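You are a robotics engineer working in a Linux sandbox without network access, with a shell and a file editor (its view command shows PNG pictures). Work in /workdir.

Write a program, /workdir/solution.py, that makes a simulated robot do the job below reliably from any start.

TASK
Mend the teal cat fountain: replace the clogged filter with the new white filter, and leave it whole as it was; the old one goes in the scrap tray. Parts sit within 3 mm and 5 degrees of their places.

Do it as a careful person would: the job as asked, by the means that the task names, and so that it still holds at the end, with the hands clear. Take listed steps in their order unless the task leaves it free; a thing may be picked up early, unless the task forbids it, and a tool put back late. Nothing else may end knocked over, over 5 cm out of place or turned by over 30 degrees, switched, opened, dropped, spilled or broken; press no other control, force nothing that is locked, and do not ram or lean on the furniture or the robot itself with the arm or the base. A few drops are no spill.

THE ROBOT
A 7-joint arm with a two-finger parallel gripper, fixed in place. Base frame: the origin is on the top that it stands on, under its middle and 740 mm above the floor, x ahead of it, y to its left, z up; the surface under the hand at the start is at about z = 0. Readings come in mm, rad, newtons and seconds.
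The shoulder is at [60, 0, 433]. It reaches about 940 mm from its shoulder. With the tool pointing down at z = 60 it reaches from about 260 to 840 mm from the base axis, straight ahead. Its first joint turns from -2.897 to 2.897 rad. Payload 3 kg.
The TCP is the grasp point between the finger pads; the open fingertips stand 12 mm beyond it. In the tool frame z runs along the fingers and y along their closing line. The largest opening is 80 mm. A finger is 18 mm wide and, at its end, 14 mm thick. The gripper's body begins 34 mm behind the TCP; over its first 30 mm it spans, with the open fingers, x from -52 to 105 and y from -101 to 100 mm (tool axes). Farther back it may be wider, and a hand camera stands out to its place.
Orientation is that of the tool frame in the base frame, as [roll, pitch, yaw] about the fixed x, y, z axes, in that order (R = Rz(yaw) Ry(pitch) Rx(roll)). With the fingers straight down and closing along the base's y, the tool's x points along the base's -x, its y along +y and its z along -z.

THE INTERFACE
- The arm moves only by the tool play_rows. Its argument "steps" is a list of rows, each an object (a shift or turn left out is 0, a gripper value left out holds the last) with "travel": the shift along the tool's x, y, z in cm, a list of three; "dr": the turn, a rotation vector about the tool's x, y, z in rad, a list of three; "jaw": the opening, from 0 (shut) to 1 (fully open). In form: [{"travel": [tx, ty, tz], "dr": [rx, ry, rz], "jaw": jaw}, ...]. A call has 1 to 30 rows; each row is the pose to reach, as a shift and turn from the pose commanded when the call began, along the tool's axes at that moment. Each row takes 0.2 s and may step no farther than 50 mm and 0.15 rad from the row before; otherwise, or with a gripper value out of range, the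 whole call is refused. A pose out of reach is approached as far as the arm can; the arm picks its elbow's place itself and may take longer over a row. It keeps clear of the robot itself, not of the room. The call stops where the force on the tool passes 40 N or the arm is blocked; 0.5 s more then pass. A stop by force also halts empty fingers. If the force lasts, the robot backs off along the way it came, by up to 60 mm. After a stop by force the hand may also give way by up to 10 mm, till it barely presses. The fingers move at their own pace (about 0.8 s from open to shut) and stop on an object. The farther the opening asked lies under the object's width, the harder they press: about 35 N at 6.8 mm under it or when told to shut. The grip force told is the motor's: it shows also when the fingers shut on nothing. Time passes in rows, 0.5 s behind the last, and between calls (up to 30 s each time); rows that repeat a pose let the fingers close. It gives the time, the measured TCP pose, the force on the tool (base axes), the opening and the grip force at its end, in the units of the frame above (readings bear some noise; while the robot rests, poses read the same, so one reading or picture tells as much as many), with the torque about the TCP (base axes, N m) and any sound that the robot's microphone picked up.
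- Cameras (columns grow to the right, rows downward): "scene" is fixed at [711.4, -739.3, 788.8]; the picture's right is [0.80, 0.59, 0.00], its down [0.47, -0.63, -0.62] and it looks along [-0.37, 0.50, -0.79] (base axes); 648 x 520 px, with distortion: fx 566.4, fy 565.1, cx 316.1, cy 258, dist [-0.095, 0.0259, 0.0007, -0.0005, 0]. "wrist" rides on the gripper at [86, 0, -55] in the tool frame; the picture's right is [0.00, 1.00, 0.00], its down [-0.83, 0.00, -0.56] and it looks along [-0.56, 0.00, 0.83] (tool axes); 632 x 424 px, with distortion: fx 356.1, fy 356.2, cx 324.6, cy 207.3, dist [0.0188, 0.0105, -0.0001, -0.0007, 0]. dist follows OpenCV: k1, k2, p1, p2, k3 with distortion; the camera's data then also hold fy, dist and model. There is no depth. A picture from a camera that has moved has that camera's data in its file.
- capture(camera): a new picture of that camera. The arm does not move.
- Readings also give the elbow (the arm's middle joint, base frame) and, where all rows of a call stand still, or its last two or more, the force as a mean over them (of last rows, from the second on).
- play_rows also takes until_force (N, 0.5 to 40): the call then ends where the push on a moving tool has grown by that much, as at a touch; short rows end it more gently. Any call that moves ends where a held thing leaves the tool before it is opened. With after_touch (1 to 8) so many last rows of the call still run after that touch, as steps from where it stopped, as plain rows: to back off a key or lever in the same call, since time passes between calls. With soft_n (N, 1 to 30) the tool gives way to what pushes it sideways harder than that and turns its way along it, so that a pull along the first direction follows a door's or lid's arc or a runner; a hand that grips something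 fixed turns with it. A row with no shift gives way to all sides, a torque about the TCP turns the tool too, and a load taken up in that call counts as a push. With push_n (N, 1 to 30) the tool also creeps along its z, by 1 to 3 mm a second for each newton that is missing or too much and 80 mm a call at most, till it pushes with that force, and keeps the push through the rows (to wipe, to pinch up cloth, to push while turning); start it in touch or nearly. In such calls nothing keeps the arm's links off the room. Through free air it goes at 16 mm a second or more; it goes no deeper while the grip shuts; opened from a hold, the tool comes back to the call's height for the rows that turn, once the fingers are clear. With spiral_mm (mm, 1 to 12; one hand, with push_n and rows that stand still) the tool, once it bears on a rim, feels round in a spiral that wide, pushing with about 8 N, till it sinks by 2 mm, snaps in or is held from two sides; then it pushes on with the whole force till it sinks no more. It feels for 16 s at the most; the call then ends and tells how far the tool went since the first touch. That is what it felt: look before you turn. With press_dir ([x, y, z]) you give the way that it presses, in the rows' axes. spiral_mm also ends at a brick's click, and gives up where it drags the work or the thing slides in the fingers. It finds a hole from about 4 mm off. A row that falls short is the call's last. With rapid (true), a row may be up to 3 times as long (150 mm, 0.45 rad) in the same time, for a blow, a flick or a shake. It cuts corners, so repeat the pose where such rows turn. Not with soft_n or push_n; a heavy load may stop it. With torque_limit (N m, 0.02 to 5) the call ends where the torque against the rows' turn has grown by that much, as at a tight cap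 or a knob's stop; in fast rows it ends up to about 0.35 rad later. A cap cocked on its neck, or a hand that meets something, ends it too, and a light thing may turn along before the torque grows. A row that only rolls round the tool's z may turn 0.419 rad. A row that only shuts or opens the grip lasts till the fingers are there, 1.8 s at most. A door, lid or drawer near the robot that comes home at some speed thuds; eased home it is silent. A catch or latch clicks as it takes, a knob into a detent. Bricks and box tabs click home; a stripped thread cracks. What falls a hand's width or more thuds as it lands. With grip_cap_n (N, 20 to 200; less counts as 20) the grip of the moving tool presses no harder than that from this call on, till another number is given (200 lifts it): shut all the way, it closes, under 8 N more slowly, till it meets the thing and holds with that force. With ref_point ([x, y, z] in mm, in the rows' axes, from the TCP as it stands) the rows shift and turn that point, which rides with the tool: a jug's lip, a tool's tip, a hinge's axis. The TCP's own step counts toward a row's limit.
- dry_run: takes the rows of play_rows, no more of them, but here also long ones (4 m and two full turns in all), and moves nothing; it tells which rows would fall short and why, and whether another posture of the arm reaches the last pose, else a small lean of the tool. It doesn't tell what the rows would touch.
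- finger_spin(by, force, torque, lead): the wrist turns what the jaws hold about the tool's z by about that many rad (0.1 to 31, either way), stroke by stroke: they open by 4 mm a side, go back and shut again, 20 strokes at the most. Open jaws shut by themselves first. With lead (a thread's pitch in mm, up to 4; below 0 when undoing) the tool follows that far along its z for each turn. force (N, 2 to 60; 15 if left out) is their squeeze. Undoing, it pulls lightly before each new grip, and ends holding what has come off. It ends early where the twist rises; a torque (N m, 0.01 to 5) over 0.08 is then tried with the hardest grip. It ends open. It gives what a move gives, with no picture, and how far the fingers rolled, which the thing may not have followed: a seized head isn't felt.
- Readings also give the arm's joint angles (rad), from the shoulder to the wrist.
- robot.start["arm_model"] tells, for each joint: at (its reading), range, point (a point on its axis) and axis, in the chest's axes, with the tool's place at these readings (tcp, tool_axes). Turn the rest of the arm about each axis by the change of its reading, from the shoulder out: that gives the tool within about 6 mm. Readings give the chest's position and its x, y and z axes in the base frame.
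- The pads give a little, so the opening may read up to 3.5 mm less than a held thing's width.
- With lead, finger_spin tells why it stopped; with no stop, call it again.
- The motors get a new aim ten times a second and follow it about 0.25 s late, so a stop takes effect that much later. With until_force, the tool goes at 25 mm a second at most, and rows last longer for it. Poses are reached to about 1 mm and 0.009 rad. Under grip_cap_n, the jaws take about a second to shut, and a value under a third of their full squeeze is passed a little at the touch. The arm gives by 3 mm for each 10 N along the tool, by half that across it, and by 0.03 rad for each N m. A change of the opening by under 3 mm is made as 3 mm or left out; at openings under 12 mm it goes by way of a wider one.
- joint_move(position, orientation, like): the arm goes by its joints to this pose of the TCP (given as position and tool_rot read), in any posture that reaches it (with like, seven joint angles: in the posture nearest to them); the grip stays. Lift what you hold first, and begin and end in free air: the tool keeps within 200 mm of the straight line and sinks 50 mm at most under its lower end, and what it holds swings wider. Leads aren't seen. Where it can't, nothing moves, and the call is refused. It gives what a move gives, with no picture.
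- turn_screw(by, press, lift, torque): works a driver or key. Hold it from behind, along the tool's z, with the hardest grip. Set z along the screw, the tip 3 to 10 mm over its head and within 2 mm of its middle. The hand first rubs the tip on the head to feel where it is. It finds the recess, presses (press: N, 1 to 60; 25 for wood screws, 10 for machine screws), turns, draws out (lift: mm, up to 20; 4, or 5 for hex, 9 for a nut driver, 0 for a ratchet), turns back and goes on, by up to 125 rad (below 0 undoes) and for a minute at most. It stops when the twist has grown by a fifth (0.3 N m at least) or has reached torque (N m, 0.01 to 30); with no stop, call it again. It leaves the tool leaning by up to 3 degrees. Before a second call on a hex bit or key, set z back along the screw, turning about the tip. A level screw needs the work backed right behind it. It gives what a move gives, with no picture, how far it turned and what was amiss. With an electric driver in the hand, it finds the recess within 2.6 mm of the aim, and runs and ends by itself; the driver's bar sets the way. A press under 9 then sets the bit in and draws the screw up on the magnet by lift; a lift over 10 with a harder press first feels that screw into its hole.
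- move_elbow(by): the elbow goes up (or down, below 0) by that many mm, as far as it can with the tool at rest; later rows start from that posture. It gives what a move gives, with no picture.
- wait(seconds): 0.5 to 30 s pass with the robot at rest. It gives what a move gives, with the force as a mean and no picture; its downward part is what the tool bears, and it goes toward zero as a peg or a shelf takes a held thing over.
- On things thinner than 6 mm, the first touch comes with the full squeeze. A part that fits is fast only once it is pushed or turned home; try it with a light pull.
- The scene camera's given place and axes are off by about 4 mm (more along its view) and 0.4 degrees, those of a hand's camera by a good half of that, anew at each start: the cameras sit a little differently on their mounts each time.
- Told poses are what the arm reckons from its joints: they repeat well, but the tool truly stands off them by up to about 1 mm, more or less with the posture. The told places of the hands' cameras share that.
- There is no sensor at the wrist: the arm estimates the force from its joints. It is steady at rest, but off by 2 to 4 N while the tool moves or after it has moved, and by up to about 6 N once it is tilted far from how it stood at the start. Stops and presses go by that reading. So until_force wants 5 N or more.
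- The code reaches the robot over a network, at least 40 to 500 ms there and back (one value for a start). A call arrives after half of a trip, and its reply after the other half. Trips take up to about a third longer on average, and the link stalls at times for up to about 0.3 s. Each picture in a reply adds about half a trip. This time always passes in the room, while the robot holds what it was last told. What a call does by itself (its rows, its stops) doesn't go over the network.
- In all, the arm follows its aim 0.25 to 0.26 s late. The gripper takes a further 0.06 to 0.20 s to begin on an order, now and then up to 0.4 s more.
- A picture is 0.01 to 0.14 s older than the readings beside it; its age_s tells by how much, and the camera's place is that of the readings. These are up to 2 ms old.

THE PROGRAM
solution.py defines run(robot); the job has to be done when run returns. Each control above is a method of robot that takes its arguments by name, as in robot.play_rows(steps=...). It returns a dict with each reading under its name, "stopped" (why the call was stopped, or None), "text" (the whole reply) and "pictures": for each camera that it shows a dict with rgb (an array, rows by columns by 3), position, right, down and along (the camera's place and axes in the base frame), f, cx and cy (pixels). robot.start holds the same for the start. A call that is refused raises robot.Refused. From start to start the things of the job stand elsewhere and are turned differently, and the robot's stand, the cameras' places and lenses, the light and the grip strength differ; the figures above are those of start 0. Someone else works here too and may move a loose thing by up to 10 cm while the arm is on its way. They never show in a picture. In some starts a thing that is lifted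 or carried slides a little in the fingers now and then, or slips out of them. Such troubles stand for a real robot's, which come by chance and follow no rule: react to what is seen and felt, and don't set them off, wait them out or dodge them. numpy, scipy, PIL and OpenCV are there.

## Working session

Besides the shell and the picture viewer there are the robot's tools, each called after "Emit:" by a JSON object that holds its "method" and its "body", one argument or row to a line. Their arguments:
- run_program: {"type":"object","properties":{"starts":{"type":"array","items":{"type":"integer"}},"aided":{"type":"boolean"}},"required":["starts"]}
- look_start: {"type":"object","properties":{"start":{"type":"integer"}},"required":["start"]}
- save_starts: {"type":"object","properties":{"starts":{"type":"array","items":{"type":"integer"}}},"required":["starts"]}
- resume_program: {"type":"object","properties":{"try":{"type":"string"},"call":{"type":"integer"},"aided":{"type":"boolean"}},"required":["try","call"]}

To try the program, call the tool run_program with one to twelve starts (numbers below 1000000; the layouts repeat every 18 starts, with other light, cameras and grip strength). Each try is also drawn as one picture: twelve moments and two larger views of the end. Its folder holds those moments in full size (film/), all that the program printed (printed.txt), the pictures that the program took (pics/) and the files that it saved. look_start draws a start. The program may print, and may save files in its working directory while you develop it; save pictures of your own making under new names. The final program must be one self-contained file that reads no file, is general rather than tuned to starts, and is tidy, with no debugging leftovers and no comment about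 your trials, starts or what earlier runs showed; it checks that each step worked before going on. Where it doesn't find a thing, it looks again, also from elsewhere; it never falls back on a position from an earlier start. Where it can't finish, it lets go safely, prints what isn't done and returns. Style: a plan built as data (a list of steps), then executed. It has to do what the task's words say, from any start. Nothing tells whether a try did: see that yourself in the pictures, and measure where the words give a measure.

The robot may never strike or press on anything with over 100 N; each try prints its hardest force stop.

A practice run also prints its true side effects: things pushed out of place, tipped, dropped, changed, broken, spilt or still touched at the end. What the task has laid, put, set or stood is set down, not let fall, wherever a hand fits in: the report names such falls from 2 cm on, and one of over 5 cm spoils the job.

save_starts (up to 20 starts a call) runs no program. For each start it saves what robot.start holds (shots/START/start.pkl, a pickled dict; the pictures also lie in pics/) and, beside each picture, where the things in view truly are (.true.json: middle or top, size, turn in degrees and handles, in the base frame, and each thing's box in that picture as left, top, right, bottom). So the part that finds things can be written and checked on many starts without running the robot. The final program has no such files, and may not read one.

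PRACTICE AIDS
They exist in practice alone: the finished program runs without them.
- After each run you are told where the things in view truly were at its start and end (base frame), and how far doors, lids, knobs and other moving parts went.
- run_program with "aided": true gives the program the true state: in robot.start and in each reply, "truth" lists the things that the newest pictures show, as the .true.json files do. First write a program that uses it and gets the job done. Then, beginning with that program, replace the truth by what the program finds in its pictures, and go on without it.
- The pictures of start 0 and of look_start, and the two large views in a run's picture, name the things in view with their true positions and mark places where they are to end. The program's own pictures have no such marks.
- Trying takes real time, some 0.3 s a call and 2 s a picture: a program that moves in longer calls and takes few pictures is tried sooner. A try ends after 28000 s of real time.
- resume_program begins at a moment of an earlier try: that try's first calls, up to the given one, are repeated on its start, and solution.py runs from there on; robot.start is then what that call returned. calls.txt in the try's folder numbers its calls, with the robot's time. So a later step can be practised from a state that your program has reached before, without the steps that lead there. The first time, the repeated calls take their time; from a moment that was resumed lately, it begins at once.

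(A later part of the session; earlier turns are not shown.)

View /workdir/pics/a.png

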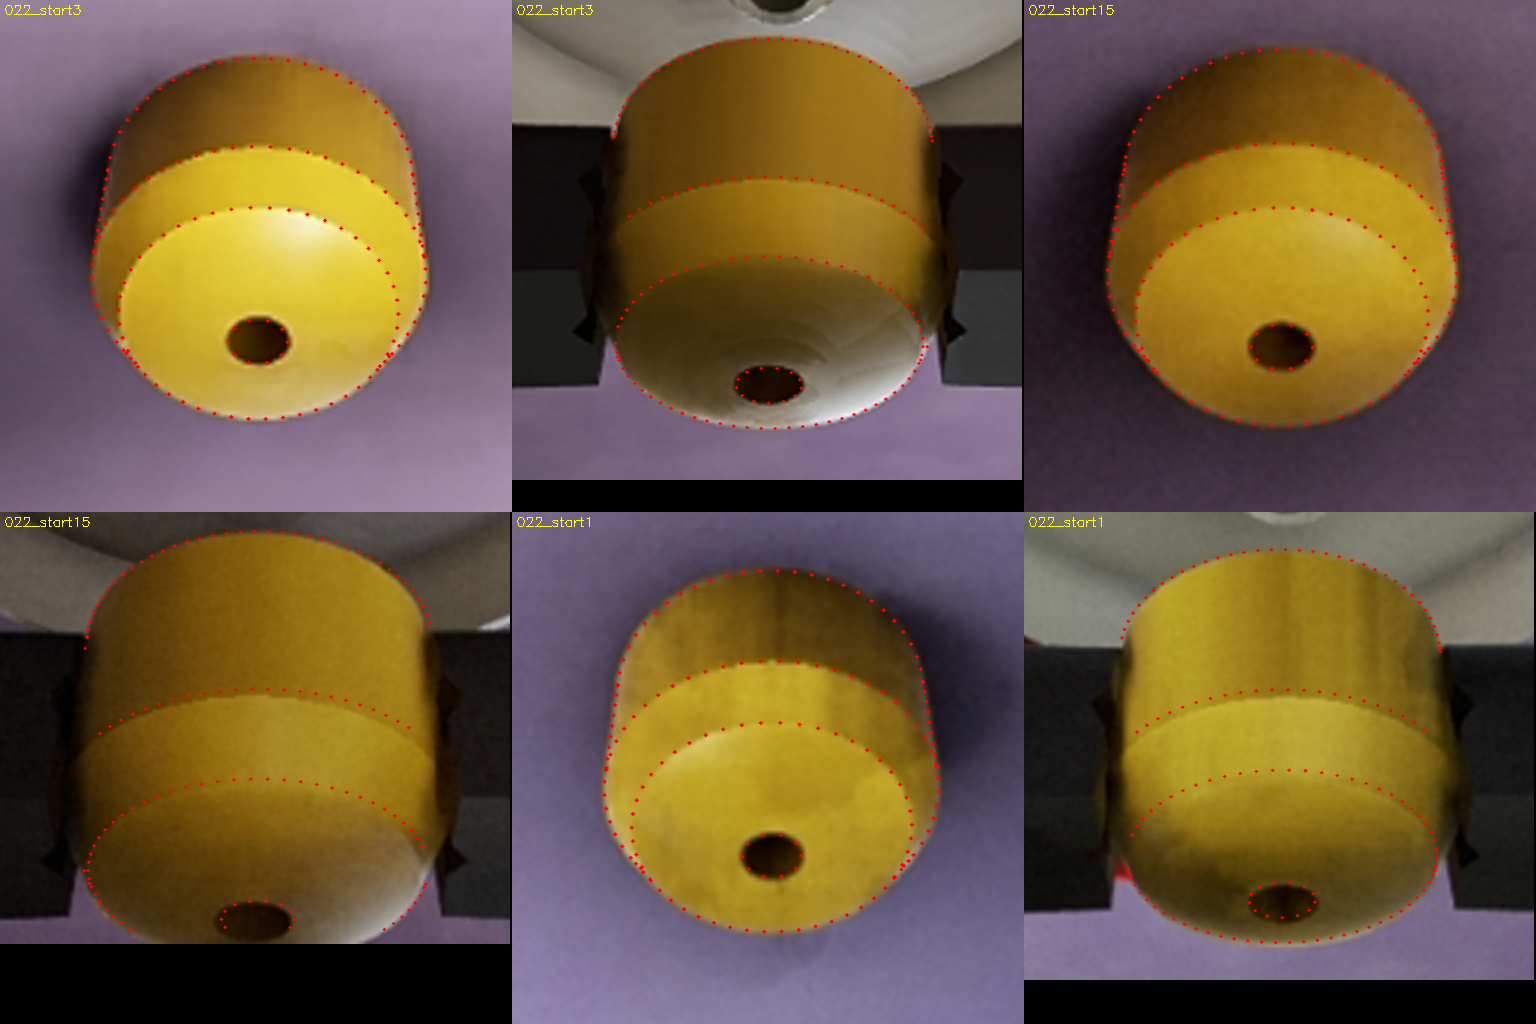

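```bash
cd /workdir && wc -l src/*.py && cat src/a_head.py && cat build.sh && cat dev/wrap.py
```

```text
  205 src/a_head.py
  315 src/b_vision.py
  193 src/c_arm.py
   92 src/d_bench.py
  506 src/e_job.py
 1311 total
"""Replaces the clogged filter of the cat fountain.

The fountain is a loose stack on the basin's post: filter, pump cover, riser pipe, dish, spout.
The upper parts are set aside on free table, the filters are changed and the stack is built up again.
All parts are round, so each is found by fitting its profile to the edges in a picture.
Lengths are in mm, angles in rad, forces in N; places are in the base frame.
"""
from collections import namedtuple
from contextlib import suppress
from functools import cached_property, partial
from itertools import product

import cv2
import numpy as np
from scipy.spatial.distance import cdist
from scipy.spatial.transform import Rotation

# profile: (radius, height) corners; seat: height of its foot in the whole fountain; guide: the part that it
# goes onto; grips: (height over its foot, opening) where it can be held; rests: the tilts in degrees at which
# it lies still on a level floor; tint: its colour class.
Kind = namedtuple("Kind", "profile seat guide grips rests tint")
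RING = [(14.1, 0), (22.1, 0), (23.5, 1.4), (23.5, 30.4), (22.1, 31.8), (14.1, 31.8)]
KINDS = {
    "basin": Kind([(0, 0), (84.3, 0), (93.6, 62.6), (89.4, 62.6), (79.9, 11.6), (75, 6.5), (32.4, 6.5),
                   (32.4, 9.6), (30, 9.6), (30, 6.5), (12.8, 6.5), (12.8, 37.3), (11.8, 38.7), (4.8, 38.7),
                   (4.8, 59.6), (3.7, 61.8), (0, 61.8)], 0, None, [], [0], "teal"),
    "clogged filter": Kind(RING, 7, "basin", [(28.5, 45.7)], [0, 90], "brown"),
    "white filter": Kind(RING, 7, "basin", [(28, 45.7)], [0, 90], "pale"),
    "pump cover": Kind([(24.6, 0), (28.6, 0), (28.6, 36.8), (26.6, 38.9), (5.9, 38.9), (5.9, 36), (24.6, 36)],
                       7, "basin", [(29, 56), (9, 56)], [0, 90, 180], "pale"),
    "riser pipe": Kind([(6, 0), (18.1, 0), (18.1, 2.3), (11.4, 2.9), (12.1, 27.5), (7.1, 27.5), (7.1, 60.2),
                        (5.9, 61.5), (3.7, 61.5), (3.7, 22), (6, 22)],
                       46.9, "basin", [(42, 13.3), (16, 23)], [0, 101], "pale"),
    "dish": Kind([(7.4, 0), (58, 0), (66.1, 12.4), (64.4, 12.4), (57, 1), (17, 1), (17, 18.3), (16, 19.5),
                  (7.4, 19.5)], 74.8, "riser pipe", [(16, 32.9)], [0], "pale"),
    "spout": Kind([(7.5, 0), (16, 0), (16, 15.3), (13, 20.4), (2.7, 23.5), (2.7, 12), (7.5, 12)],
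                  96.9, "riser pipe", [(14, 31), (7, 31)], [0, 90, 163], "yellow"),
}
WHOLE = ("basin", "clogged filter", "pump cover", "riser pipe", "dish", "spout")
SNAPS = ("pump cover", "riser pipe", "spout")
TRAY_SIZE, TRAY_RIM, TRAY_FLOOR = (120, 100), 22, 4
LEAFLET_HALF, LEAFLET_LEAN, LEAFLET_TOP = 210, 153, 265
PLATE_LOW, PLATE_HIGH = (-220, -160, 0), (135, 225, 100)
UP = np.array([0.0, 0.0, 1.0])


class Trouble(Exception):
    """A step did not work out and may be tried again."""


# ---------------------------------------------------------------- geometry

def unit(v):
    return v / np.maximum(np.linalg.norm(v, axis=-1, keepdims=True), 1e-9)


def spin(rotvec):
    return Rotation.from_rotvec(rotvec).as_matrix()


def wrap(angle):
    return (angle + np.pi) % (2 * np.pi) - np.pi


def bearing(point):
    return np.arctan2(point[1], point[0])


def at_height(point, z):
    return np.array([point[0], point[1], z], float)


def ring(radius, z, count):
    turn = 2 * np.pi * np.arange(count) / count
    return np.stack([radius * np.cos(turn), radius * np.sin(turn), np.full(count, float(z))], 1)


def disc(radius, step):
    """Level offsets on a square grid, out to the radius."""
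    line = step * np.arange(-int(radius / step), int(radius / step) + 1)
    points = np.stack([*np.meshgrid(line, line), np.zeros((len(line),) * 2)], -1).reshape(-1, 3)
    return points[np.linalg.norm(points, axis=1) <= radius]


def peaks(points, scores, apart, count):
    """Indices of the best scores whose points lie well apart."""
    scores, best = scores.astype(float), []
    while len(best) < count and len(scores) and scores.max() > 0:
        best.append(int(scores.argmax()))
        scores[np.linalg.norm(points - points[best[-1]], axis=1) < apart] = 0
    return best


class Body:
    """A round part, placed by the middle of its foot and the direction of its axis."""

    def __init__(self, name, foot, axis=UP):
        self.name, self.kind = name, KINDS[name]
        self.profile = np.array(self.kind.profile, float)
        self.radius, self.height = self.profile.max(0)
        self.foot, self.axis = np.array(foot, float), unit(np.array(axis, float))

    @property
    def middle(self):
        return self.point(self.height / 2)

    @property
    def tilt(self):
        return np.arccos(np.clip(self.axis[2], -1, 1))

    @property
    def bottom(self):
        """The height of its lowest point."""
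        return self.foot[2] + (self.profile @ [-np.sin(self.tilt), self.axis[2]]).min()

    @cached_property
    def frame(self):
        side = np.eye(3)[np.argmin(np.abs(self.axis))]
        first = unit(side - self.axis * (side @ self.axis))
        return np.stack([first, np.cross(self.axis, first), self.axis], 1)

    @cached_property
    def cloud(self):
        """Points all over its surface."""
        rings = []
        for here, there in zip(self.profile, np.roll(self.profile, -1, 0)):
            for r, z in np.linspace(here, there, 1 + int(np.linalg.norm(there - here) / 10), endpoint=False):
                rings.append(ring(r, z, max(8, int(r * 0.7))))
        return self.foot + np.concatenate(rings) @ self.frame.T

    def point(self, height):
        return self.foot + height * self.axis

    def moved(self, shift=np.zeros(3), turn=np.eye(3), pivot=np.zeros(3)):
        return Body(self.name, pivot + turn @ (self.foot - pivot) + shift, turn @ self.axis)

    def flipped(self):
        return Body(self.name, self.point(self.height), -self.axis)

    def hides(self, points, eye):
        """Which of the points this body hides from the eye."""
        p, d = (points - self.foot) @ self.frame, (eye - points) @ self.frame
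        (r0, z0), (r1, z1) = self.profile.T[:, :, None], np.roll(self.profile, -1, 0).T[:, :, None]
        flat = z1 == z0
        slope = (r1 - r0) / np.where(flat, 1, z1 - z0)
        rp, rd = r0 + slope * (p[:, 2] - z0), slope * d[:, 2]
        a = d[:, 0] ** 2 + d[:, 1] ** 2 - rd ** 2
        b = p[:, 0] * d[:, 0] + p[:, 1] * d[:, 1] - rp * rd
        c = p[:, 0] ** 2 + p[:, 1] ** 2 - rp ** 2
        with np.errstate(all="ignore"):
            t = (z0 - p[:, 2]) / d[:, 2]
            r = np.hypot(p[:, 0] + t * d[:, 0], p[:, 1] + t * d[:, 1])
            hit = flat & (t > 0) & (t < 1) & ((r - r0) * (r - r1) <= 0)
            root = np.sqrt(b * b - a * c)
            for t in ((-b - root) / a, (-b + root) / a):
                z = p[:, 2] + t * d[:, 2]
                hit |= ~flat & (t > 0) & (t < 1) & ((z - z0) * (z - z1) <= 0)
        return hit.any(0)

    def edges(self, view, others=(), spacing=4.0):
        """Unhidden points of its creases and outlines, with their normals in the picture."""
        eye = (view.origin - self.foot) @ self.frame
        step = spacing * np.linalg.norm(eye) / view.focal[0]
        ahead = np.roll(self.profile, -1, 0)
        along = unit(ahead - self.profile)
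        out = np.stack([along[:, 1], -along[:, 0]], 1)
        corner = unit(out + np.roll(out, 1, 0))
        rows = []
        for i, (r, z) in enumerate(self.profile):
            if r > 0:
                count = int(np.clip(2 * np.pi * r / step, 6, 160))
                turn = bearing(eye) + 2 * np.pi * (np.arange(count) + 0.5) / count
                rows.append(np.broadcast_arrays(turn, r, z, *corner[i], 1.0, 0.0, 0.0))
            count = int(np.linalg.norm(ahead[i] - self.profile[i]) / step)
            if out[i, 0] > 0.05 and count:
                cosine = (r - out[i, 1] * (eye[2] - z) / out[i, 0]) / max(np.hypot(*eye[:2]), 1e-6)
                side = np.linspace(self.profile[i], ahead[i], 2 * count + 1)[1::2].T
                for sign in (-1, 1) if abs(cosine) < 1 else ():
                    turn = bearing(eye) + sign * np.arccos(cosine)
                    rows.append(np.broadcast_arrays(turn, *side, *out[i], 0.0, *along[i]))
        turn, r, z, out_r, out_z, around, run_r, run_z = np.concatenate(rows, 1)[:, :, None]
        radial = np.hstack([np.cos(turn), np.sin(turn), 0 * turn]) @ self.frame.T
        points = self.foot + radial * r + self.axis * z
        lifted = points + 0.15 * (radial * out_r + self.axis * out_z)
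        tangent = np.cross(self.axis, radial) * around + radial * run_r + self.axis * run_z
        keep = np.arange(len(points))
        for body in (self, *others):
            keep = keep[~body.hides(lifted[keep], view.origin)]
        return points[keep], view.normals(points[keep], tangent[keep])


def resting(name, near, floor, tilts):
    """The part on a level floor in every direction, at each of the tilts."""
    bodies = [Body(name, np.zeros(3), axis) for tilt in np.radians(tilts)
              for axis in ring(np.sin(tilt), np.cos(tilt), max(1, round(30 * np.sin(tilt))))]
    return [body.moved(at_height(near - body.middle, floor - body.bottom)) for body in bodies]


def leaflet_points(place, along, up):
    """Points of the leaflet's leaning sheet; place is (x, y, yaw) of the middle of its lower edge."""
    along, up = np.broadcast_arrays(along, up)
    local = np.stack([along * LEAFLET_HALF, up * LEAFLET_LEAN, np.maximum(up, 0) * LEAFLET_TOP], -1)
    return local.reshape(-1, 3) @ spin(UP * place[2]).T + at_height(place, 0)


#!/bin/sh
cd /workdir; cat src/*.py > solution.py; [ "$1" = final ] || cat dev/wrap.py ${2:+dev/$2} >> solution.py; python -c "compile(open('solution.py').read(),'s','exec')"; wc -l solution.py


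# ======== development wrapper (not part of the final program)
import pickle as _pk, time as _tm, traceback as _tb
import builtins as _bi
_tf = open('trace.txt', 'w')
def print(*a, **k):
    _bi.print(*a, file=_tf, flush=True)
    if not str(a[0]).startswith(' '): _bi.print(*[str(x)[-420:] for x in a])
np.set_printoptions(precision=1, suppress=True, linewidth=200)
def _slim(o):
    o = dict(o)
    if 'pictures' in o: o['pictures'] = {c: {k: v for k, v in p.items() if k != 'rgb'} for c, p in o['pictures'].items()}
    return o
class _Rec:
    def __init__(s, robot):
        s.r, s.start, s.Refused, s.log, s.n = robot, robot.start, robot.Refused, [('start', {}, _slim(robot.start))], 0
    def __getattr__(s, name):
        def call(**kw):
            out = getattr(s.r, name)(**kw); s.n += 1
            s.log.append((name, kw, _slim(out)))
            if name == 'capture': print('  #%d pic %s' % (s.n, kw['camera']))
            elif 'position' in out:
                print('  #%d t%.0f %s n%d %s p %s rot %s q %s F %s w %s %s' % (s.n, out['time'], '' if name == 'play_rows' else name, len(kw.get('steps', [])), {k: v for k, v in kw.items() if k not in ('steps', 'position', 'orientation', 'like')} or '', out['position'], np.round(out['tool_rot'], 2).tolist(), np.array(out['joint angles']), np.array(out['ft_force']), out['width'], (out['stopped'] or '')[:200].replace("the force on the tool changed by as much as was asked; the commanded pose now lies on the row's line, as far along as the tool got", 'touch')), {k: v for k, v in out.items() if k not in s.start and k not in ('truth',) and 'mean' not in k and 'joints allow' not in k and 'stopped in' not in k} or '')
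            return out
        return call
def _trace(cls, name, show):
    f = getattr(cls, name) if cls else globals()[name]
    def g(*a, **k):
        t = _tm.process_time(); out = f(*a, **k)
        print('   ', name, show(a, out), '%.1fs' % (_tm.process_time() - t)); return out
    setattr(cls, name, g) if cls else globals().__setitem__(name, g)
_b = lambda b: '%s %s tilt %.1f head %.0f' % (b.name, b.foot, np.degrees(b.tilt), np.degrees(bearing(b.axis)))
_trace(None, 'search', lambda a, o: 'n%d r%d ' % (len(a[1]), a[3]) + (_b(o[0].bodies[0]) + ' col %.2f ' % colouring(a[0], o[0].bodies[0]) if o else a[1][0][0].name) + str([round(f.score, 2) for f in o[:3]]))
_trace(None, 'calibrate', lambda a, o: '%.2f %s %s' % (o[0], o[1][:3], np.degrees(o[1][3:]) * 10))
_trace(None, 'find_tray', lambda a, o: o)
_trace(None, 'find_leaflet', lambda a, o: o)
_trace(Job, 'measure_held', lambda a, o: 'HELD %s %s lean %.1f agree %.2f' % (a[0].held.name, a[0].held.foot, np.degrees(a[0].held_lean()), agreement(a[1], [a[0].carried()])))
_trace(Job, 'free_spot', lambda a, o: o)
_trace(Job, 'lower', lambda a, o: 'short %.1f' % o)
_trace(Job, 'plan_grip', lambda a, o: '%s %s' % (_b(a[1]), {k: round(float(v), 2) for k, v in o[0].keywords.items()}))
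_attempt = attempt
def attempt(job, step):
    print(' STEP', step.words); return _attempt(job, step)
_run = run
def run(robot):
    rec = _Rec(robot)
    try: _run(rec)
    except Exception: print(_tb.format_exc())
    finally:
        _pk.dump(rec.log, open('log.pkl', 'wb'))
```

```bash
cd /workdir && cat src/b_vision.py
```

```text
# ---------------------------------------------------------------- vision

class View:
    """One picture with its camera model, its colour classes and its edge strengths."""

    BINS = 12

    def __init__(self, picture, mount=np.zeros(6)):
        self.rgb = np.ascontiguousarray(picture["rgb"], np.uint8)
        self.size = np.array(self.rgb.shape[1::-1])
        self.focal = np.array([picture["f"], picture.get("fy", picture["f"])], float)
        self.centre = np.array([picture["cx"], picture["cy"]], float)
        self.dist = np.array(picture.get("dist", np.zeros(5)), float)
        self.told_origin = np.array(picture["position"], float)
        axes = np.array([picture["right"], picture["down"], picture["along"]], float).T
        self.told_axes = Rotation.from_matrix(axes).as_matrix()
        self.remount(mount)
        tone = cv2.GaussianBlur(np.sqrt(self.rgb.astype(np.float32) + 8), (0, 0), 0.7)
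        self.gx, self.gy = cv2.Sobel(tone, -1, 1, 0) / 8, cv2.Sobel(tone, -1, 0, 1) / 8
        self.grain = max(0.03, float(np.median(np.linalg.norm(self.gx, axis=2))))
        self.covered = np.zeros(self.rgb.shape[:2], np.uint8)

    def remount(self, mount):
        """Corrects the told camera pose by a shift and a turn, both in the camera's axes."""
        self.origin = self.told_origin + self.told_axes @ mount[:3]
        self.axes = self.told_axes @ spin(mount[3:])

    def project(self, points):
        q = (points - self.origin) @ self.axes
        depth = np.maximum(q[..., 2], 1.0)
        x, y = np.clip(q[..., 0] / depth, -1.3, 1.3), np.clip(q[..., 1] / depth, -1.3, 1.3)
        k1, k2, p1, p2, k3 = self.dist
        r2 = x * x + y * y
        k = 1 + r2 * (k1 + r2 * (k2 + r2 * k3))
        bent = np.stack([x * k + 2 * p1 * x * y + p2 * (r2 + 2 * x * x),
                         y * k + p1 * (r2 + 2 * y * y) + 2 * p2 * x * y], -1)
        return bent * self.focal + self.centre

    def normals(self, points, tangents):
        run = unit(self.project(points + 0.1 * tangents) - self.project(points))
        return np.stack([run[:, 1], -run[:, 0]], 1)

    def pixel_size(self, point):
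        return np.linalg.norm(point - self.origin) / self.focal[0]

    def cover(self, points):
        """Leaves the convex hull of these points out of all searches."""
        cv2.fillConvexPoly(self.covered, cv2.convexHull(np.rint(self.project(points)).astype(np.int32)), 1)

    def pick(self, image, uv):
        px = np.clip(np.rint(uv), 0, self.size - 1).astype(np.int32)
        return image[px[..., 1], px[..., 0]]

    def shows(self, uv):
        return np.all((uv >= 3) & (uv <= self.size - 4), axis=-1) & (self.pick(self.covered, uv) == 0)

    def tinted(self, tint, points):
        """Which of the points are in view and of that colour class."""
        uv = self.project(points)
        return self.shows(uv) & self.pick(self.tints[tint], uv)

    @cached_property
    def tints(self):
        colour = cv2.GaussianBlur(self.rgb.astype(np.float32), (0, 0), 1.0) + 4
        light = colour.sum(2)
        r, g, b = np.moveaxis(colour, 2, 0) / light
        tints = {"table": (b - g > 0.025) & (r - g > -0.12 * (b - g)) & (r - b < 0.03) & (light > 45),
                 "teal": (g - r > 0.04) & (b - r > 0.04),
                 "red": (r - g > 0.24) & (r - b > 0.24) & (np.abs(g - b) < 0.35 * (r - g)),
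                 "yellow": (g - b > 0.15) & (r - g > -0.01),
                 "brown": (g - b > 0.03) & (r - b > 0.03)}
        tints["pale"] = np.ptp([r, g, b], axis=0) < 0.09
        tints["paper"] = ~tints["table"] & (light > 200)
        return tints

    def strength(self, gx, gy, nx, ny):
        """The gradient across an edge of this normal, and how clear that edge is from 0 to 1."""
        across = np.sqrt(np.einsum("...c,...c", *[gx * nx + gy * ny] * 2))
        along = np.sqrt(np.einsum("...c,...c", *[gy * nx - gx * ny] * 2))
        clear = np.maximum(across - 1.5 * along - self.grain, 0)
        return across, clear / (clear + 2.5 * self.grain)

    @cached_property
    def edge_maps(self):
        """Edge clearness for each direction, widened by a pixel, less that of mere clutter."""
        maps = []
        for angle in np.pi * np.arange(self.BINS, dtype=np.float32) / self.BINS:
            wide = cv2.dilate(self.strength(self.gx, self.gy, np.cos(angle), np.sin(angle))[1], np.ones((3, 3)))
            maps.append(wide - 0.6 * cv2.blur(wide, (15, 15)))
        return np.array(maps)

    def scan(self, points, normals, shifts):
        """How well the edge points meet the picture's edges under each shift."""
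        uv = self.project(points + shifts[:, None])
        shown = self.shows(uv)
        px = np.clip(np.rint(uv), 0, self.size - 1).astype(np.int32)
        bins = np.rint(np.arctan2(normals[:, 1], normals[:, 0]) * self.BINS / np.pi).astype(int) % self.BINS
        found = self.edge_maps[bins, px[..., 1], px[..., 0]] * shown
        return found.sum(1) / np.maximum(shown.sum(1), max(12, 0.5 * len(points)))

    def match(self, uv, normals, sigma):
        """For each point, the offset to the picture's edge near it, the trust in it and its clearness."""
        reach = np.ceil(2.5 * sigma + 1)
        offsets = np.arange(-reach, reach + 0.1, 0.5)
        probes = (uv[:, None] + offsets[:, None] * normals[:, None]).astype(np.float32)
        gx, gy = (cv2.remap(g, probes, None, cv2.INTER_LINEAR) for g in (self.gx, self.gy))
        across, clear = self.strength(gx, gy, *normals.T[:, :, None, None])
        left, mid, right = across[:, :-2], across[:, 1:-1], across[:, 2:]
        peak = (mid > left) & (mid >= right) & self.shows(uv)[:, None]
        where = offsets[1:-1] + 0.25 * peak * (left - right) / np.where(peak, left - 2 * mid + right, -1)
        weight = peak * clear[:, 1:-1] * np.exp(-0.5 * (where / sigma) ** 2)
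        total = weight.sum(1)
        offset = (weight * where).sum(1) / np.maximum(total, 1e-9)
        return offset, total / (total + 0.25) / (1 + (offset / sigma) ** 2), weight.max(1)

    def slopes(self, points, normals):
        """Pixels across the edge for each mm that a point moves along the base's axes."""
        uv = self.project(points)
        return np.stack([((self.project(points + 0.01 * e) - uv) * normals).sum(1) / 0.01 for e in np.eye(3)], 1)


Fit = namedtuple("Fit", "bodies score")


def outline(view, bodies, others=(), spacing=4.0):
    """The edge points and normals of a group of bodies."""
    found = [b.edges(view, [o for o in (*bodies, *others) if o is not b], spacing) for b in bodies]
    return tuple(np.concatenate(column) for column in zip(*found))


def agreement(view, bodies, others=()):
    """From 0 to 1, how clearly the picture shows these bodies just there."""
    points, normals = outline(view, bodies, others)
    uv = view.project(points)
    shown = view.shows(uv).sum()
    if shown < 12:
        return 0.0
    return float(view.match(uv, normals, 1.0)[2].sum() / max(shown, 0.4 * len(points)))


def refine(view, bodies, others, spread, frame=np.eye(3)):
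    """Moves a group onto the picture's edges; spread is the expected shift and turn along the frame's axes."""
    stiffness, done = 1 / np.array(spread, float) ** 2, np.zeros(6)
    for sigma in (2.0, 1.4, 1.0, 0.8):
        points, normals = outline(view, bodies, others)
        if len(points) < 12:
            break
        for _ in range(2):
            pivot = bodies[0].middle
            offset, trust, _ = view.match(view.project(points), normals, sigma)
            slope = view.slopes(points, normals)
            jac = np.hstack([slope @ frame, np.cross(points - pivot, slope) @ frame])
            step = np.linalg.solve(jac.T @ (jac * trust[:, None]) + np.diag(stiffness),
                                   jac.T @ (trust * offset) - stiffness * done)
            done += step
            shift, turn = frame @ step[:3], spin(frame @ step[3:])
            points = pivot + (points - pivot) @ turn.T + shift
            bodies = [b.moved(shift, turn, pivot) for b in bodies]
    return Fit(bodies, agreement(view, bodies, others))


STANDING = (5, 5, 0.3, 1e-4, 1e-4, 1e-4)
TUMBLED = (5, 5, 4, 0.1, 0.1, 0.1)


def colouring(view, body):
    """From 0 to 1, how much of the body has its own colour."""
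    uv = view.project(0.85 * body.cloud + 0.15 * body.middle)
    shown = view.shows(uv)
    return float(view.pick(view.tints[body.kind.tint], uv)[shown].sum() / max(shown.sum(), 1))


def best_of(fits, count):
    return sorted(fits, key=lambda fit: -fit.score)[:count]


def sweep(view, bodies, others, radius, count):
    """Rough fits of a group, shifted on its level by up to the radius."""
    first = bodies[0]
    pixel = view.pixel_size(first.middle)
    tile = max(12.0, 0.07 * pixel * view.focal[0])
    probes = first.cloud[::9] + disc(1.5 * tile, tile / 2)[:, None]
    shifts, scores = [], []
    for centre in disc(radius + 0.7 * tile, 2 * tile):
        if view.tinted(first.kind.tint, probes + centre).mean(1).max() < (0.3 if len(bodies) == 1 else 0.03):
            continue
        near = disc(1.45 * tile, 2.2 * view.pixel_size(first.middle + centre))
        near = near[(np.abs(near).max(1) <= tile + pixel) & (np.linalg.norm(near + centre, axis=1) <= radius)]
        points, normals = outline(view, [b.moved(centre) for b in bodies], others, max(3.0, first.radius / pixel / 7))
        if len(near) and len(points):
            shifts.append(near + centre)
            scores.append(view.scan(points, normals, near))
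    if not shifts:
        return []
    shifts, scores = np.concatenate(shifts), np.concatenate(scores)
    return [Fit([b.moved(shifts[i]) for b in bodies], scores[i])
            for i in peaks(shifts, scores, max(4 * pixel, radius / 15), count)]


def search(view, groups, others, radius, count=3, spread=STANDING):
    """The best fits of any of the groups within the radius of where it is thought to be, best first."""
    rough = best_of([fit for group in groups for fit in sweep(view, group, others, radius, min(count, 4))], count)
    return best_of([refine(view, fit.bodies, others, spread) for fit in rough], count)


def fit_held(view, part, pose):
    """The best fit of a part that may have slid or turned between the pads of the tool at this pose."""
    steady = refine(view, [part], [], (2, 0.5, 0.4, 0.003, 0.003, 0.003), pose.axes)
    slides = np.array(list(product(np.arange(-10, 10, 0.7), [0], np.arange(-6, 26, 1.0)))) @ pose.axes.T
    rough = []
    for turn in np.arange(-0.5, 0.51, 0.05):
        turned = part.moved(turn=spin(turn * pose.axes[:, 1]), pivot=pose.position)
        scores = view.scan(*outline(view, [turned], (), 8.0), slides)
        rough.append(Fit([turned.moved(slides[scores.argmax()])], scores.max()))
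    slid, = best_of([refine(view, fit.bodies, [], (4, 0.5, 4, 0.01, 0.1, 0.01), pose.axes)
                     for fit in best_of(rough, 5)], 1)
    return slid if slid.score > steady.score + 0.06 else steady


def calibrate(views, bodies, depth):
    """The hand camera's error of mounting, from pictures of one standing group with the hand turned.

    Starts from the camera lying that much deeper along its view. Gives the agreement, the error and the group.
    """
    stiffness = 1 / np.array([3, 3, 5, 0.005, 0.005, 0.005, 10, 10]) ** 2
    known = depth * np.eye(8)[2]
    lhs, rhs = np.diag(stiffness), np.zeros(8)
    for view in views:
        view.remount(known[:6])
        for fit in search(view, [bodies], [], 20, 4)[:1]:
            jac = np.hstack([-view.told_axes, np.zeros((3, 3)), np.eye(3)[:, :2]])
            lhs, rhs = lhs + 10 * jac.T @ jac, rhs + 10 * jac.T @ (fit.bodies[0].foot - bodies[0].foot)
    known += np.linalg.solve(lhs, rhs)
    for sigma in (2, 2, 1.5, 1, 1, 0.8, 0.8):
        lhs, rhs = np.diag(stiffness), -stiffness * known
        group = [b.moved(at_height(known[6:], 0)) for b in bodies]
        for view in views:
            view.remount(known[:6])
            points, normals = outline(view, group)
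            offset, trust, _ = view.match(view.project(points), normals, sigma)
            slope = view.slopes(points, normals)
            jac = np.hstack([-slope @ view.told_axes, -np.cross(points - view.origin, slope) @ view.axes,
                             slope[:, :2]])
            lhs, rhs = lhs + jac.T @ (jac * trust[:, None]), rhs + jac.T @ (trust * offset)
        known += np.linalg.solve(lhs, rhs)
    return min(agreement(view, group) for view in views), known[:6], group


class Plan:
    """A grid on a level plane, for pictures laid out as seen from above."""

    def __init__(self, centre, half, cell, z=0.0):
        line = np.arange(-half, half + cell / 2, cell)
        x, y = np.meshgrid(centre[0] + line, centre[1] + line)
        self.cell, self.points = cell, np.stack([x, y, np.full_like(x, z)], -1)

    def of(self, tint, views):
        return np.any([view.tinted(tint, self.points) for view in views], axis=0)


def best_place(plan, image, template):
    """Where on the plan the image answers best to the template, and how well."""
    score = cv2.filter2D(image.astype(np.float32), -1, template.astype(np.float32), borderType=cv2.BORDER_CONSTANT)
    spot = np.unravel_index(score.argmax(), score.shape)
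    return plan.points[spot][:2], score[spot]


def find_tray(view, near, half):
    """The tray's (x, y, yaw), as a red patch of its size, or None."""
    levels = [Plan(near, half, 3.0, z) for z in (TRAY_FLOOR, TRAY_RIM)]
    red = np.array([plan.of("red", [view]) for plan in levels])
    shown = np.array([view.shows(view.project(plan.points)) for plan in levels])
    sides = 1.0 * red.all(0) - (shown & ~red).any(0)
    patch = Plan((0, 0), 93, 3.0).points
    best, most = None, 1.1
    for yaw in np.radians(np.arange(0, 180, 4)):
        beyond = (np.abs(patch @ spin(UP * yaw)[:, :2]) - np.array(TRAY_SIZE) / 2).max(-1)
        inside, outside = beyond < 0, (beyond >= 0) & (beyond < 12)
        spot, score = best_place(levels[0], sides, inside / inside.sum() - outside / outside.sum())
        if score > most:
            best, most = np.array([*spot, yaw]), score
    return best


def find_leaflet(views):
    """The leaflet's (x, y, yaw), as a sheet that rises from the table along an edge of its width, or None."""
    plan = Plan((0, 0), 1100, 8.0)
    table = plan.of("table", views)
    sides = table.astype(np.float32) - (plan.of("paper", views) & ~table)
    patch = Plan((0, 0), 272, plan.cell).points
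    places, scores = [], []
    for yaw in np.radians(np.arange(0, 360, 3)):
        along, behind = np.moveaxis(patch @ spin(UP * yaw)[:, :2], -1, 0)
        along, back, front = np.abs(along), np.abs(behind - 16) < 12, np.abs(behind + 16) < 12
        zones = ((front & (along < 260), 0.35), (back & (along < 200), -0.35), (back & (np.abs(along - 245) < 22), 0.3))
        spot, score = best_place(plan, sides, sum(share * zone / zone.sum() for zone, share in zones))
        places.append([*spot, yaw])
        scores.append(score)
    places, best, most = np.array(places), None, 0.12
    line = np.linspace(0.03, 0.97, 24)
    along = np.concatenate([2 * line - 1, 2 * line - 1, 0 * line - 1, 0 * line + 1])
    up = np.concatenate([0 * line, 0 * line + 1, line, line])
    level = np.arange(len(up)) < 2 * len(line)
    shifts = disc(36, 3)
    for i in peaks(places * [1, 1, 300], np.array(scores), 100, 5):
        for turn in np.radians(np.arange(-3, 3.1, 1)):
            place = places[i] + [0, 0, turn]
            points = leaflet_points(place, along, up)
            tangents = unit(leaflet_points(place, along + 0.01 * level, up + 0.01 * ~level) - points)
            score = scores[i] * np.max([v.scan(points, v.normals(points, tangents), shifts) for v in views], axis=0)
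            if score.max() > most:
                best, most = place + shifts[score.argmax()], score.max()
    return best
```

```bash
cd /workdir && cat src/c_arm.py src/d_bench.py
```

```text
# ---------------------------------------------------------------- arm

Pose = namedtuple("Pose", "position axes")
FULL_OPEN = 80.0


def pointing(yaw, lean=0.0):
    """Tool axes with the fingers down and the camera looking along yaw, the fingers leaned that way."""
    c, s = np.cos(yaw), np.sin(yaw)
    return np.array([[-c, -s, 0], [-s, c, 0], [0, 0, -1]]) @ spin([0, -lean, 0])


def heading(axes):
    return np.arctan2(-axes[0, 1], axes[1, 1])


def rotvec(matrix):
    return Rotation.from_matrix(matrix).as_rotvec()


def shifted(pose, by):
    return Pose(pose.position + by, pose.axes)


def backed(pose, by):
    return shifted(pose, -by * pose.axes[:, 2])


def between(start, end, share):
    return Pose(start.position + share * (end.position - start.position),
                spin(share * rotvec(end.axes @ start.axes.T)) @ start.axes)


def eased(length, turn):
    """Shares of a move, one for each row, slow at both ends; the last is repeated."""
    count = int(np.ceil(1.5 * max(length / 42, turn / 0.135, 0.1)))
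    shares = np.append(np.arange(1, count + 1) / count, 1)
    return shares ** 2 * (3 - 2 * shares)


def span(start, end):
    return np.linalg.norm(end.position - start.position), np.linalg.norm(rotvec(end.axes @ start.axes.T))


def line(start, end):
    return [between(start, end, share) for share in eased(*span(start, end))]


def finger_boxes(opening):
    """Boxes round the fingers, as lowest and highest corners in the tool frame."""
    half = opening / 2
    boxes = np.array([[[-9.5, half - 0.5, -9], [9.5, half + 18, 9.5]], [[-11, half + 6, -22], [11, half + 30, -7]],
                      [[-11, half + 11, -40], [11, half + 44, -20]]])
    return np.concatenate([boxes, np.sort(boxes * [1, -1, 1], axis=1)])


def hand_boxes(opening):
    """Boxes round the gripper's body, its neck and its fingers."""
    return np.concatenate([[[[-52, -101, -150], [105, 101, -34]], [[-70, -70, -220], [70, 70, -150]]],
                           finger_boxes(opening)])


def corners(box, pose):
    return pose.position + np.array(list(product(*box.T))) @ pose.axes.T


class Arm:
    """Moves the tool, and keeps count of the commanded pose that the rows start from."""

    FLANGE, WRIST_OFFSET, NEAREST, FARTHEST, GIRTH = 207, 88, 205, 708, 80
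    ROLLS = (-3.4, 1.85)

    def __init__(self, robot):
        self.robot, self.reading = robot, robot.start
        chest = np.array(self.reading["chest axes"]).T
        self.shoulder = self.reading["chest position"] + chest @ self.reading["arm_model"]["point"][1]
        self.aim, self.heard = self.pose, ""

    def play(self, rows, **options):
        try:
            self.reading = self.robot.play_rows(steps=rows, **options)
        except self.robot.Refused as refusal:
            raise Trouble(f"a move was refused ({refusal})") from refusal
        self.heard += str(self.reading.get("heard", ""))

    @property
    def pose(self):
        return Pose(np.array(self.reading["position"], float),
                    Rotation.from_euler("xyz", self.reading["tool_rot"]).as_matrix())

    @property
    def width(self):
        return self.reading["width"]

    @property
    def load(self):
        """The downward force on the tool."""
        return -self.reading["ft_force"][2]

    def polar(self, point):
        offset = point[:2] - self.shoulder[:2]
        return np.linalg.norm(offset), bearing(offset)

    def roll(self, pose):
        """The last joint's angle at this pose, with the arm in an upright plane."""
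        middle = np.mean(self.ROLLS)
        return middle + wrap(self.polar(pose.position)[1] - heading(pose.axes) - middle)

    def wrist(self, pose):
        """The middle of the wrist at this pose, and the direction of its crosswise joint."""
        along = pose.axes[:, 2]
        flange = pose.position - self.FLANGE * along
        left = np.cross(UP, flange - self.shoulder)
        side = unit(left - along * (left @ along))
        return flange - self.WRIST_OFFSET * np.cross(along, side), side

    def reaches(self, pose):
        """Whether the pose is in easy reach; the fingers may lean far only toward the shoulder."""
        outward, sideways, _ = pose.axes[:, 2] @ spin(UP * self.polar(pose.position)[1])
        return (max(outward, abs(sideways)) < 0.62 and self.ROLLS[0] < self.roll(pose) < self.ROLLS[1]
                and self.NEAREST < np.linalg.norm(self.wrist(pose)[0] - self.shoulder) < self.FARTHEST)

    def gap(self, pose, boxes, points):
        """The least distance from the points to the forearm, the wrist and boxes that ride with the tool."""
        local = ((points - pose.position) @ pose.axes).astype(np.float32)[:, None]
        outside = np.maximum(np.maximum(boxes[:, 0] - local, local - boxes[:, 1]), 0)
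        wrist, side = self.wrist(pose)
        back = unit(self.shoulder + 100 * UP - wrist)
        links = [wrist + a * side + b * back for a, b in product((-75, 75), (0, 110))]
        links += [wrist + 220 * back, backed(pose, self.FLANGE + 20).position]
        return min(np.sqrt(np.einsum("pbc,pbc->pb", outside, outside).min(initial=np.inf)),
                   cdist(links, points).min(initial=np.inf) - self.GIRTH)

    def arc(self, start, end):
        """A level move round the shoulder that keeps the last joint within its range."""
        (r0, b0), (r1, b1) = self.polar(start.position), self.polar(end.position)
        twist = b1 - b0 - self.roll(end) + self.roll(start)
        rest = rotvec(end.axes @ (spin(UP * twist) @ start.axes).T)
        poses = []
        for share in eased(np.hypot(r1 - r0, max(r0, r1) * (b1 - b0)), abs(twist) + np.linalg.norm(rest)):
            r, b = r0 + share * (r1 - r0), b0 + share * (b1 - b0)
            position = at_height(self.shoulder + r * np.array([np.cos(b), np.sin(b), 0]), start.position[2])
            poses.append(Pose(position, spin(share * rest) @ spin(UP * share * twist) @ start.axes))
        return poses

    def route(self, goal, height):
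        """Up to the height, round to above the goal and down to it."""
        first, last = (Pose(at_height(pose.position, height), pose.axes) for pose in (self.aim, goal))
        up = line(self.aim, first) if height > self.aim.position[2] + 1 else []
        down = line(last, goal) if height > goal.position[2] + 1 else []
        return up + self.arc(first, last) + down

    def follow(self, poses, opening=None, **options):
        """Plays the poses as rows and tells whether the last was reached."""
        for first in range(0, len(poses), 22):
            batch, start = poses[first:first + 22], self.aim
            rows = [{"travel": ((pose.position - start.position) @ start.axes / 10).tolist(),
                     "dr": rotvec(start.axes.T @ pose.axes).tolist()} for pose in batch]
            if opening is not None:
                rows[0]["jaw"] = float(np.clip(opening / FULL_OPEN, 0, 1))
            self.play(rows, **options)
            stop, (missed, turned) = self.reading["stopped"] or "", span(batch[-1], self.pose)
            if "row's line" in stop and "until_force" in options:
                way = unit(batch[-1].position - [start, *batch][-2].position)
                self.aim = shifted(batch[-1], way * ((self.pose.position - batch[-1].position) @ way))
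                return False
            if stop or missed > 4 or turned > 0.04:
                self.aim = self.pose
                return False
            self.aim = between(batch[-1], self.pose, 0.2)
        return True

    def feel(self, start, goal, pace, opening=None, force=6.0):
        """Goes to the start and on toward the goal by so many mm a row, till it touches something."""
        poses = []
        for here, there in ((self.aim, start), (start, goal)):
            length, turn = span(here, there)
            count = int(np.ceil(max(length / pace, turn / 0.03, 0.1)))
            poses += [between(here, there, (k + 1) / count) for k in range(count)]
        self.follow(poses, opening, until_force=force)

    def work_in(self, force):
        """Feels round for the way in, then pushes along the fingers with that force."""
        self.play([{}], push_n=force, spiral_mm=3)
        self.aim = self.pose

    def grip(self, opening):
        self.follow([self.aim] * 2, opening)

    def look(self, camera, mount):
        return View(self.robot.capture(camera=camera)["pictures"][camera], mount)


# ---------------------------------------------------------------- what stands where

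class Bench:
    """What has been seen of the table and the things on it."""

    def __init__(self, shoulder):
        self.fountain, self.loose, self.lost = [], {}, {}
        self.vacant = {name: [] for name in KINDS}
        self.tray = self.leaflet = None
        self.plan = Plan(shoulder, 900, 6.0)
        self.bare = np.zeros(self.plan.points.shape[:2], bool)

    @property
    def bodies(self):
        return [*self.fountain, *self.loose.values()]

    @property
    def top(self):
        """The height of the fountain as it stands now."""
        return max(body.point(body.height)[2] for body in self.fountain)

    def body(self, name):
        return next((body for body in self.bodies if body.name == name), None)

    def mounted(self, name):
        return any(body.name == name for body in self.fountain)

    def remove(self, name):
        self.fountain = [body for body in self.fountain if body.name != name]
        self.loose.pop(name, None)

    def lose(self, body):
        """Forgets how the part lies, but not where to begin looking for it."""
        self.remove(body.name)
        self.lost[body.name] = body.middle

    def put(self, body):
        """Notes a loose part; one that all but stands on the table is taken to do so."""
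        if body.kind.profile is RING and body.axis[2] < 0:
            body = body.flipped()
        if body.tilt < 0.1 and abs(body.foot[2]) < 3:
            body = Body(body.name, at_height(body.middle, 0))
        self.loose[body.name] = body

    def seat(self, name):
        """The part as it would sit in the fountain."""
        return Body(name, at_height(self.body(KINDS[name].guide).foot, KINDS[name].seat))

    def in_tray(self, point):
        offset = (point - at_height(self.tray, 0)) @ spin(UP * self.tray[2])
        return bool(np.all(np.abs(offset[:2]) < np.array(TRAY_SIZE) / 2))

    def take_in(self, view):
        """Leaves the leaflet out of the view, and notes the bare table in it."""
        if self.leaflet is not None:
            view.cover(leaflet_points(self.leaflet, np.array([[-1], [1]]), np.array([0, 1])))
        self.bare |= self.plan.of("table", [view])
        return view

    def clouds(self):
        """Points on each of the things that the hand has to keep clear of."""
        clouds = [body.cloud for body in self.bodies]
        clouds.append(frame_points(PLATE_LOW, PLATE_HIGH))
        if self.tray is not None:
            half = np.array([*TRAY_SIZE, 0]) / 2
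            rim = frame_points(-half, half + UP * TRAY_RIM)
            clouds.append(rim @ spin(UP * self.tray[2]).T + at_height(self.tray, 0))
        if self.leaflet is not None:
            clouds.append(leaflet_points(self.leaflet, np.linspace(-1, 1, 29)[:, None], np.linspace(0, 1, 21)))
            wall = leaflet_points(self.leaflet, np.linspace(-1.3, 1.3, 21), 1.35)
            clouds.append(np.concatenate([wall * [1, 1, 0] + UP * z for z in range(0, 600, 30)]))
        return clouds

    def room(self):
        """For each cell of the plan, how far the bare table reaches around it."""
        bare = cv2.morphologyEx(self.bare.astype(np.uint8), cv2.MORPH_CLOSE, np.ones((3, 3), np.uint8))
        for cloud in self.clouds():
            cells = np.rint((cloud[:, :2] - self.plan.points[0, 0, :2]) / self.plan.cell).astype(np.int32)
            cv2.fillConvexPoly(bare, cv2.convexHull(cells), 0)
        return self.plan.cell * cv2.distanceTransform(bare, cv2.DIST_L2, 5)

    def block(self, point, radius):
        self.bare &= np.linalg.norm(self.plan.points - at_height(point, 0), axis=2) > radius


def frame_points(low, high):
    """Points round the upper edge of a box."""
    turn = np.array([[low[0], low[1]], [high[0], low[1]], [high[0], high[1]], [low[0], high[1]]])
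    edge = np.linspace(turn, np.roll(turn, 1, 0), 20).reshape(-1, 2)
    return np.column_stack([edge, np.full(len(edge), high[2])])
```

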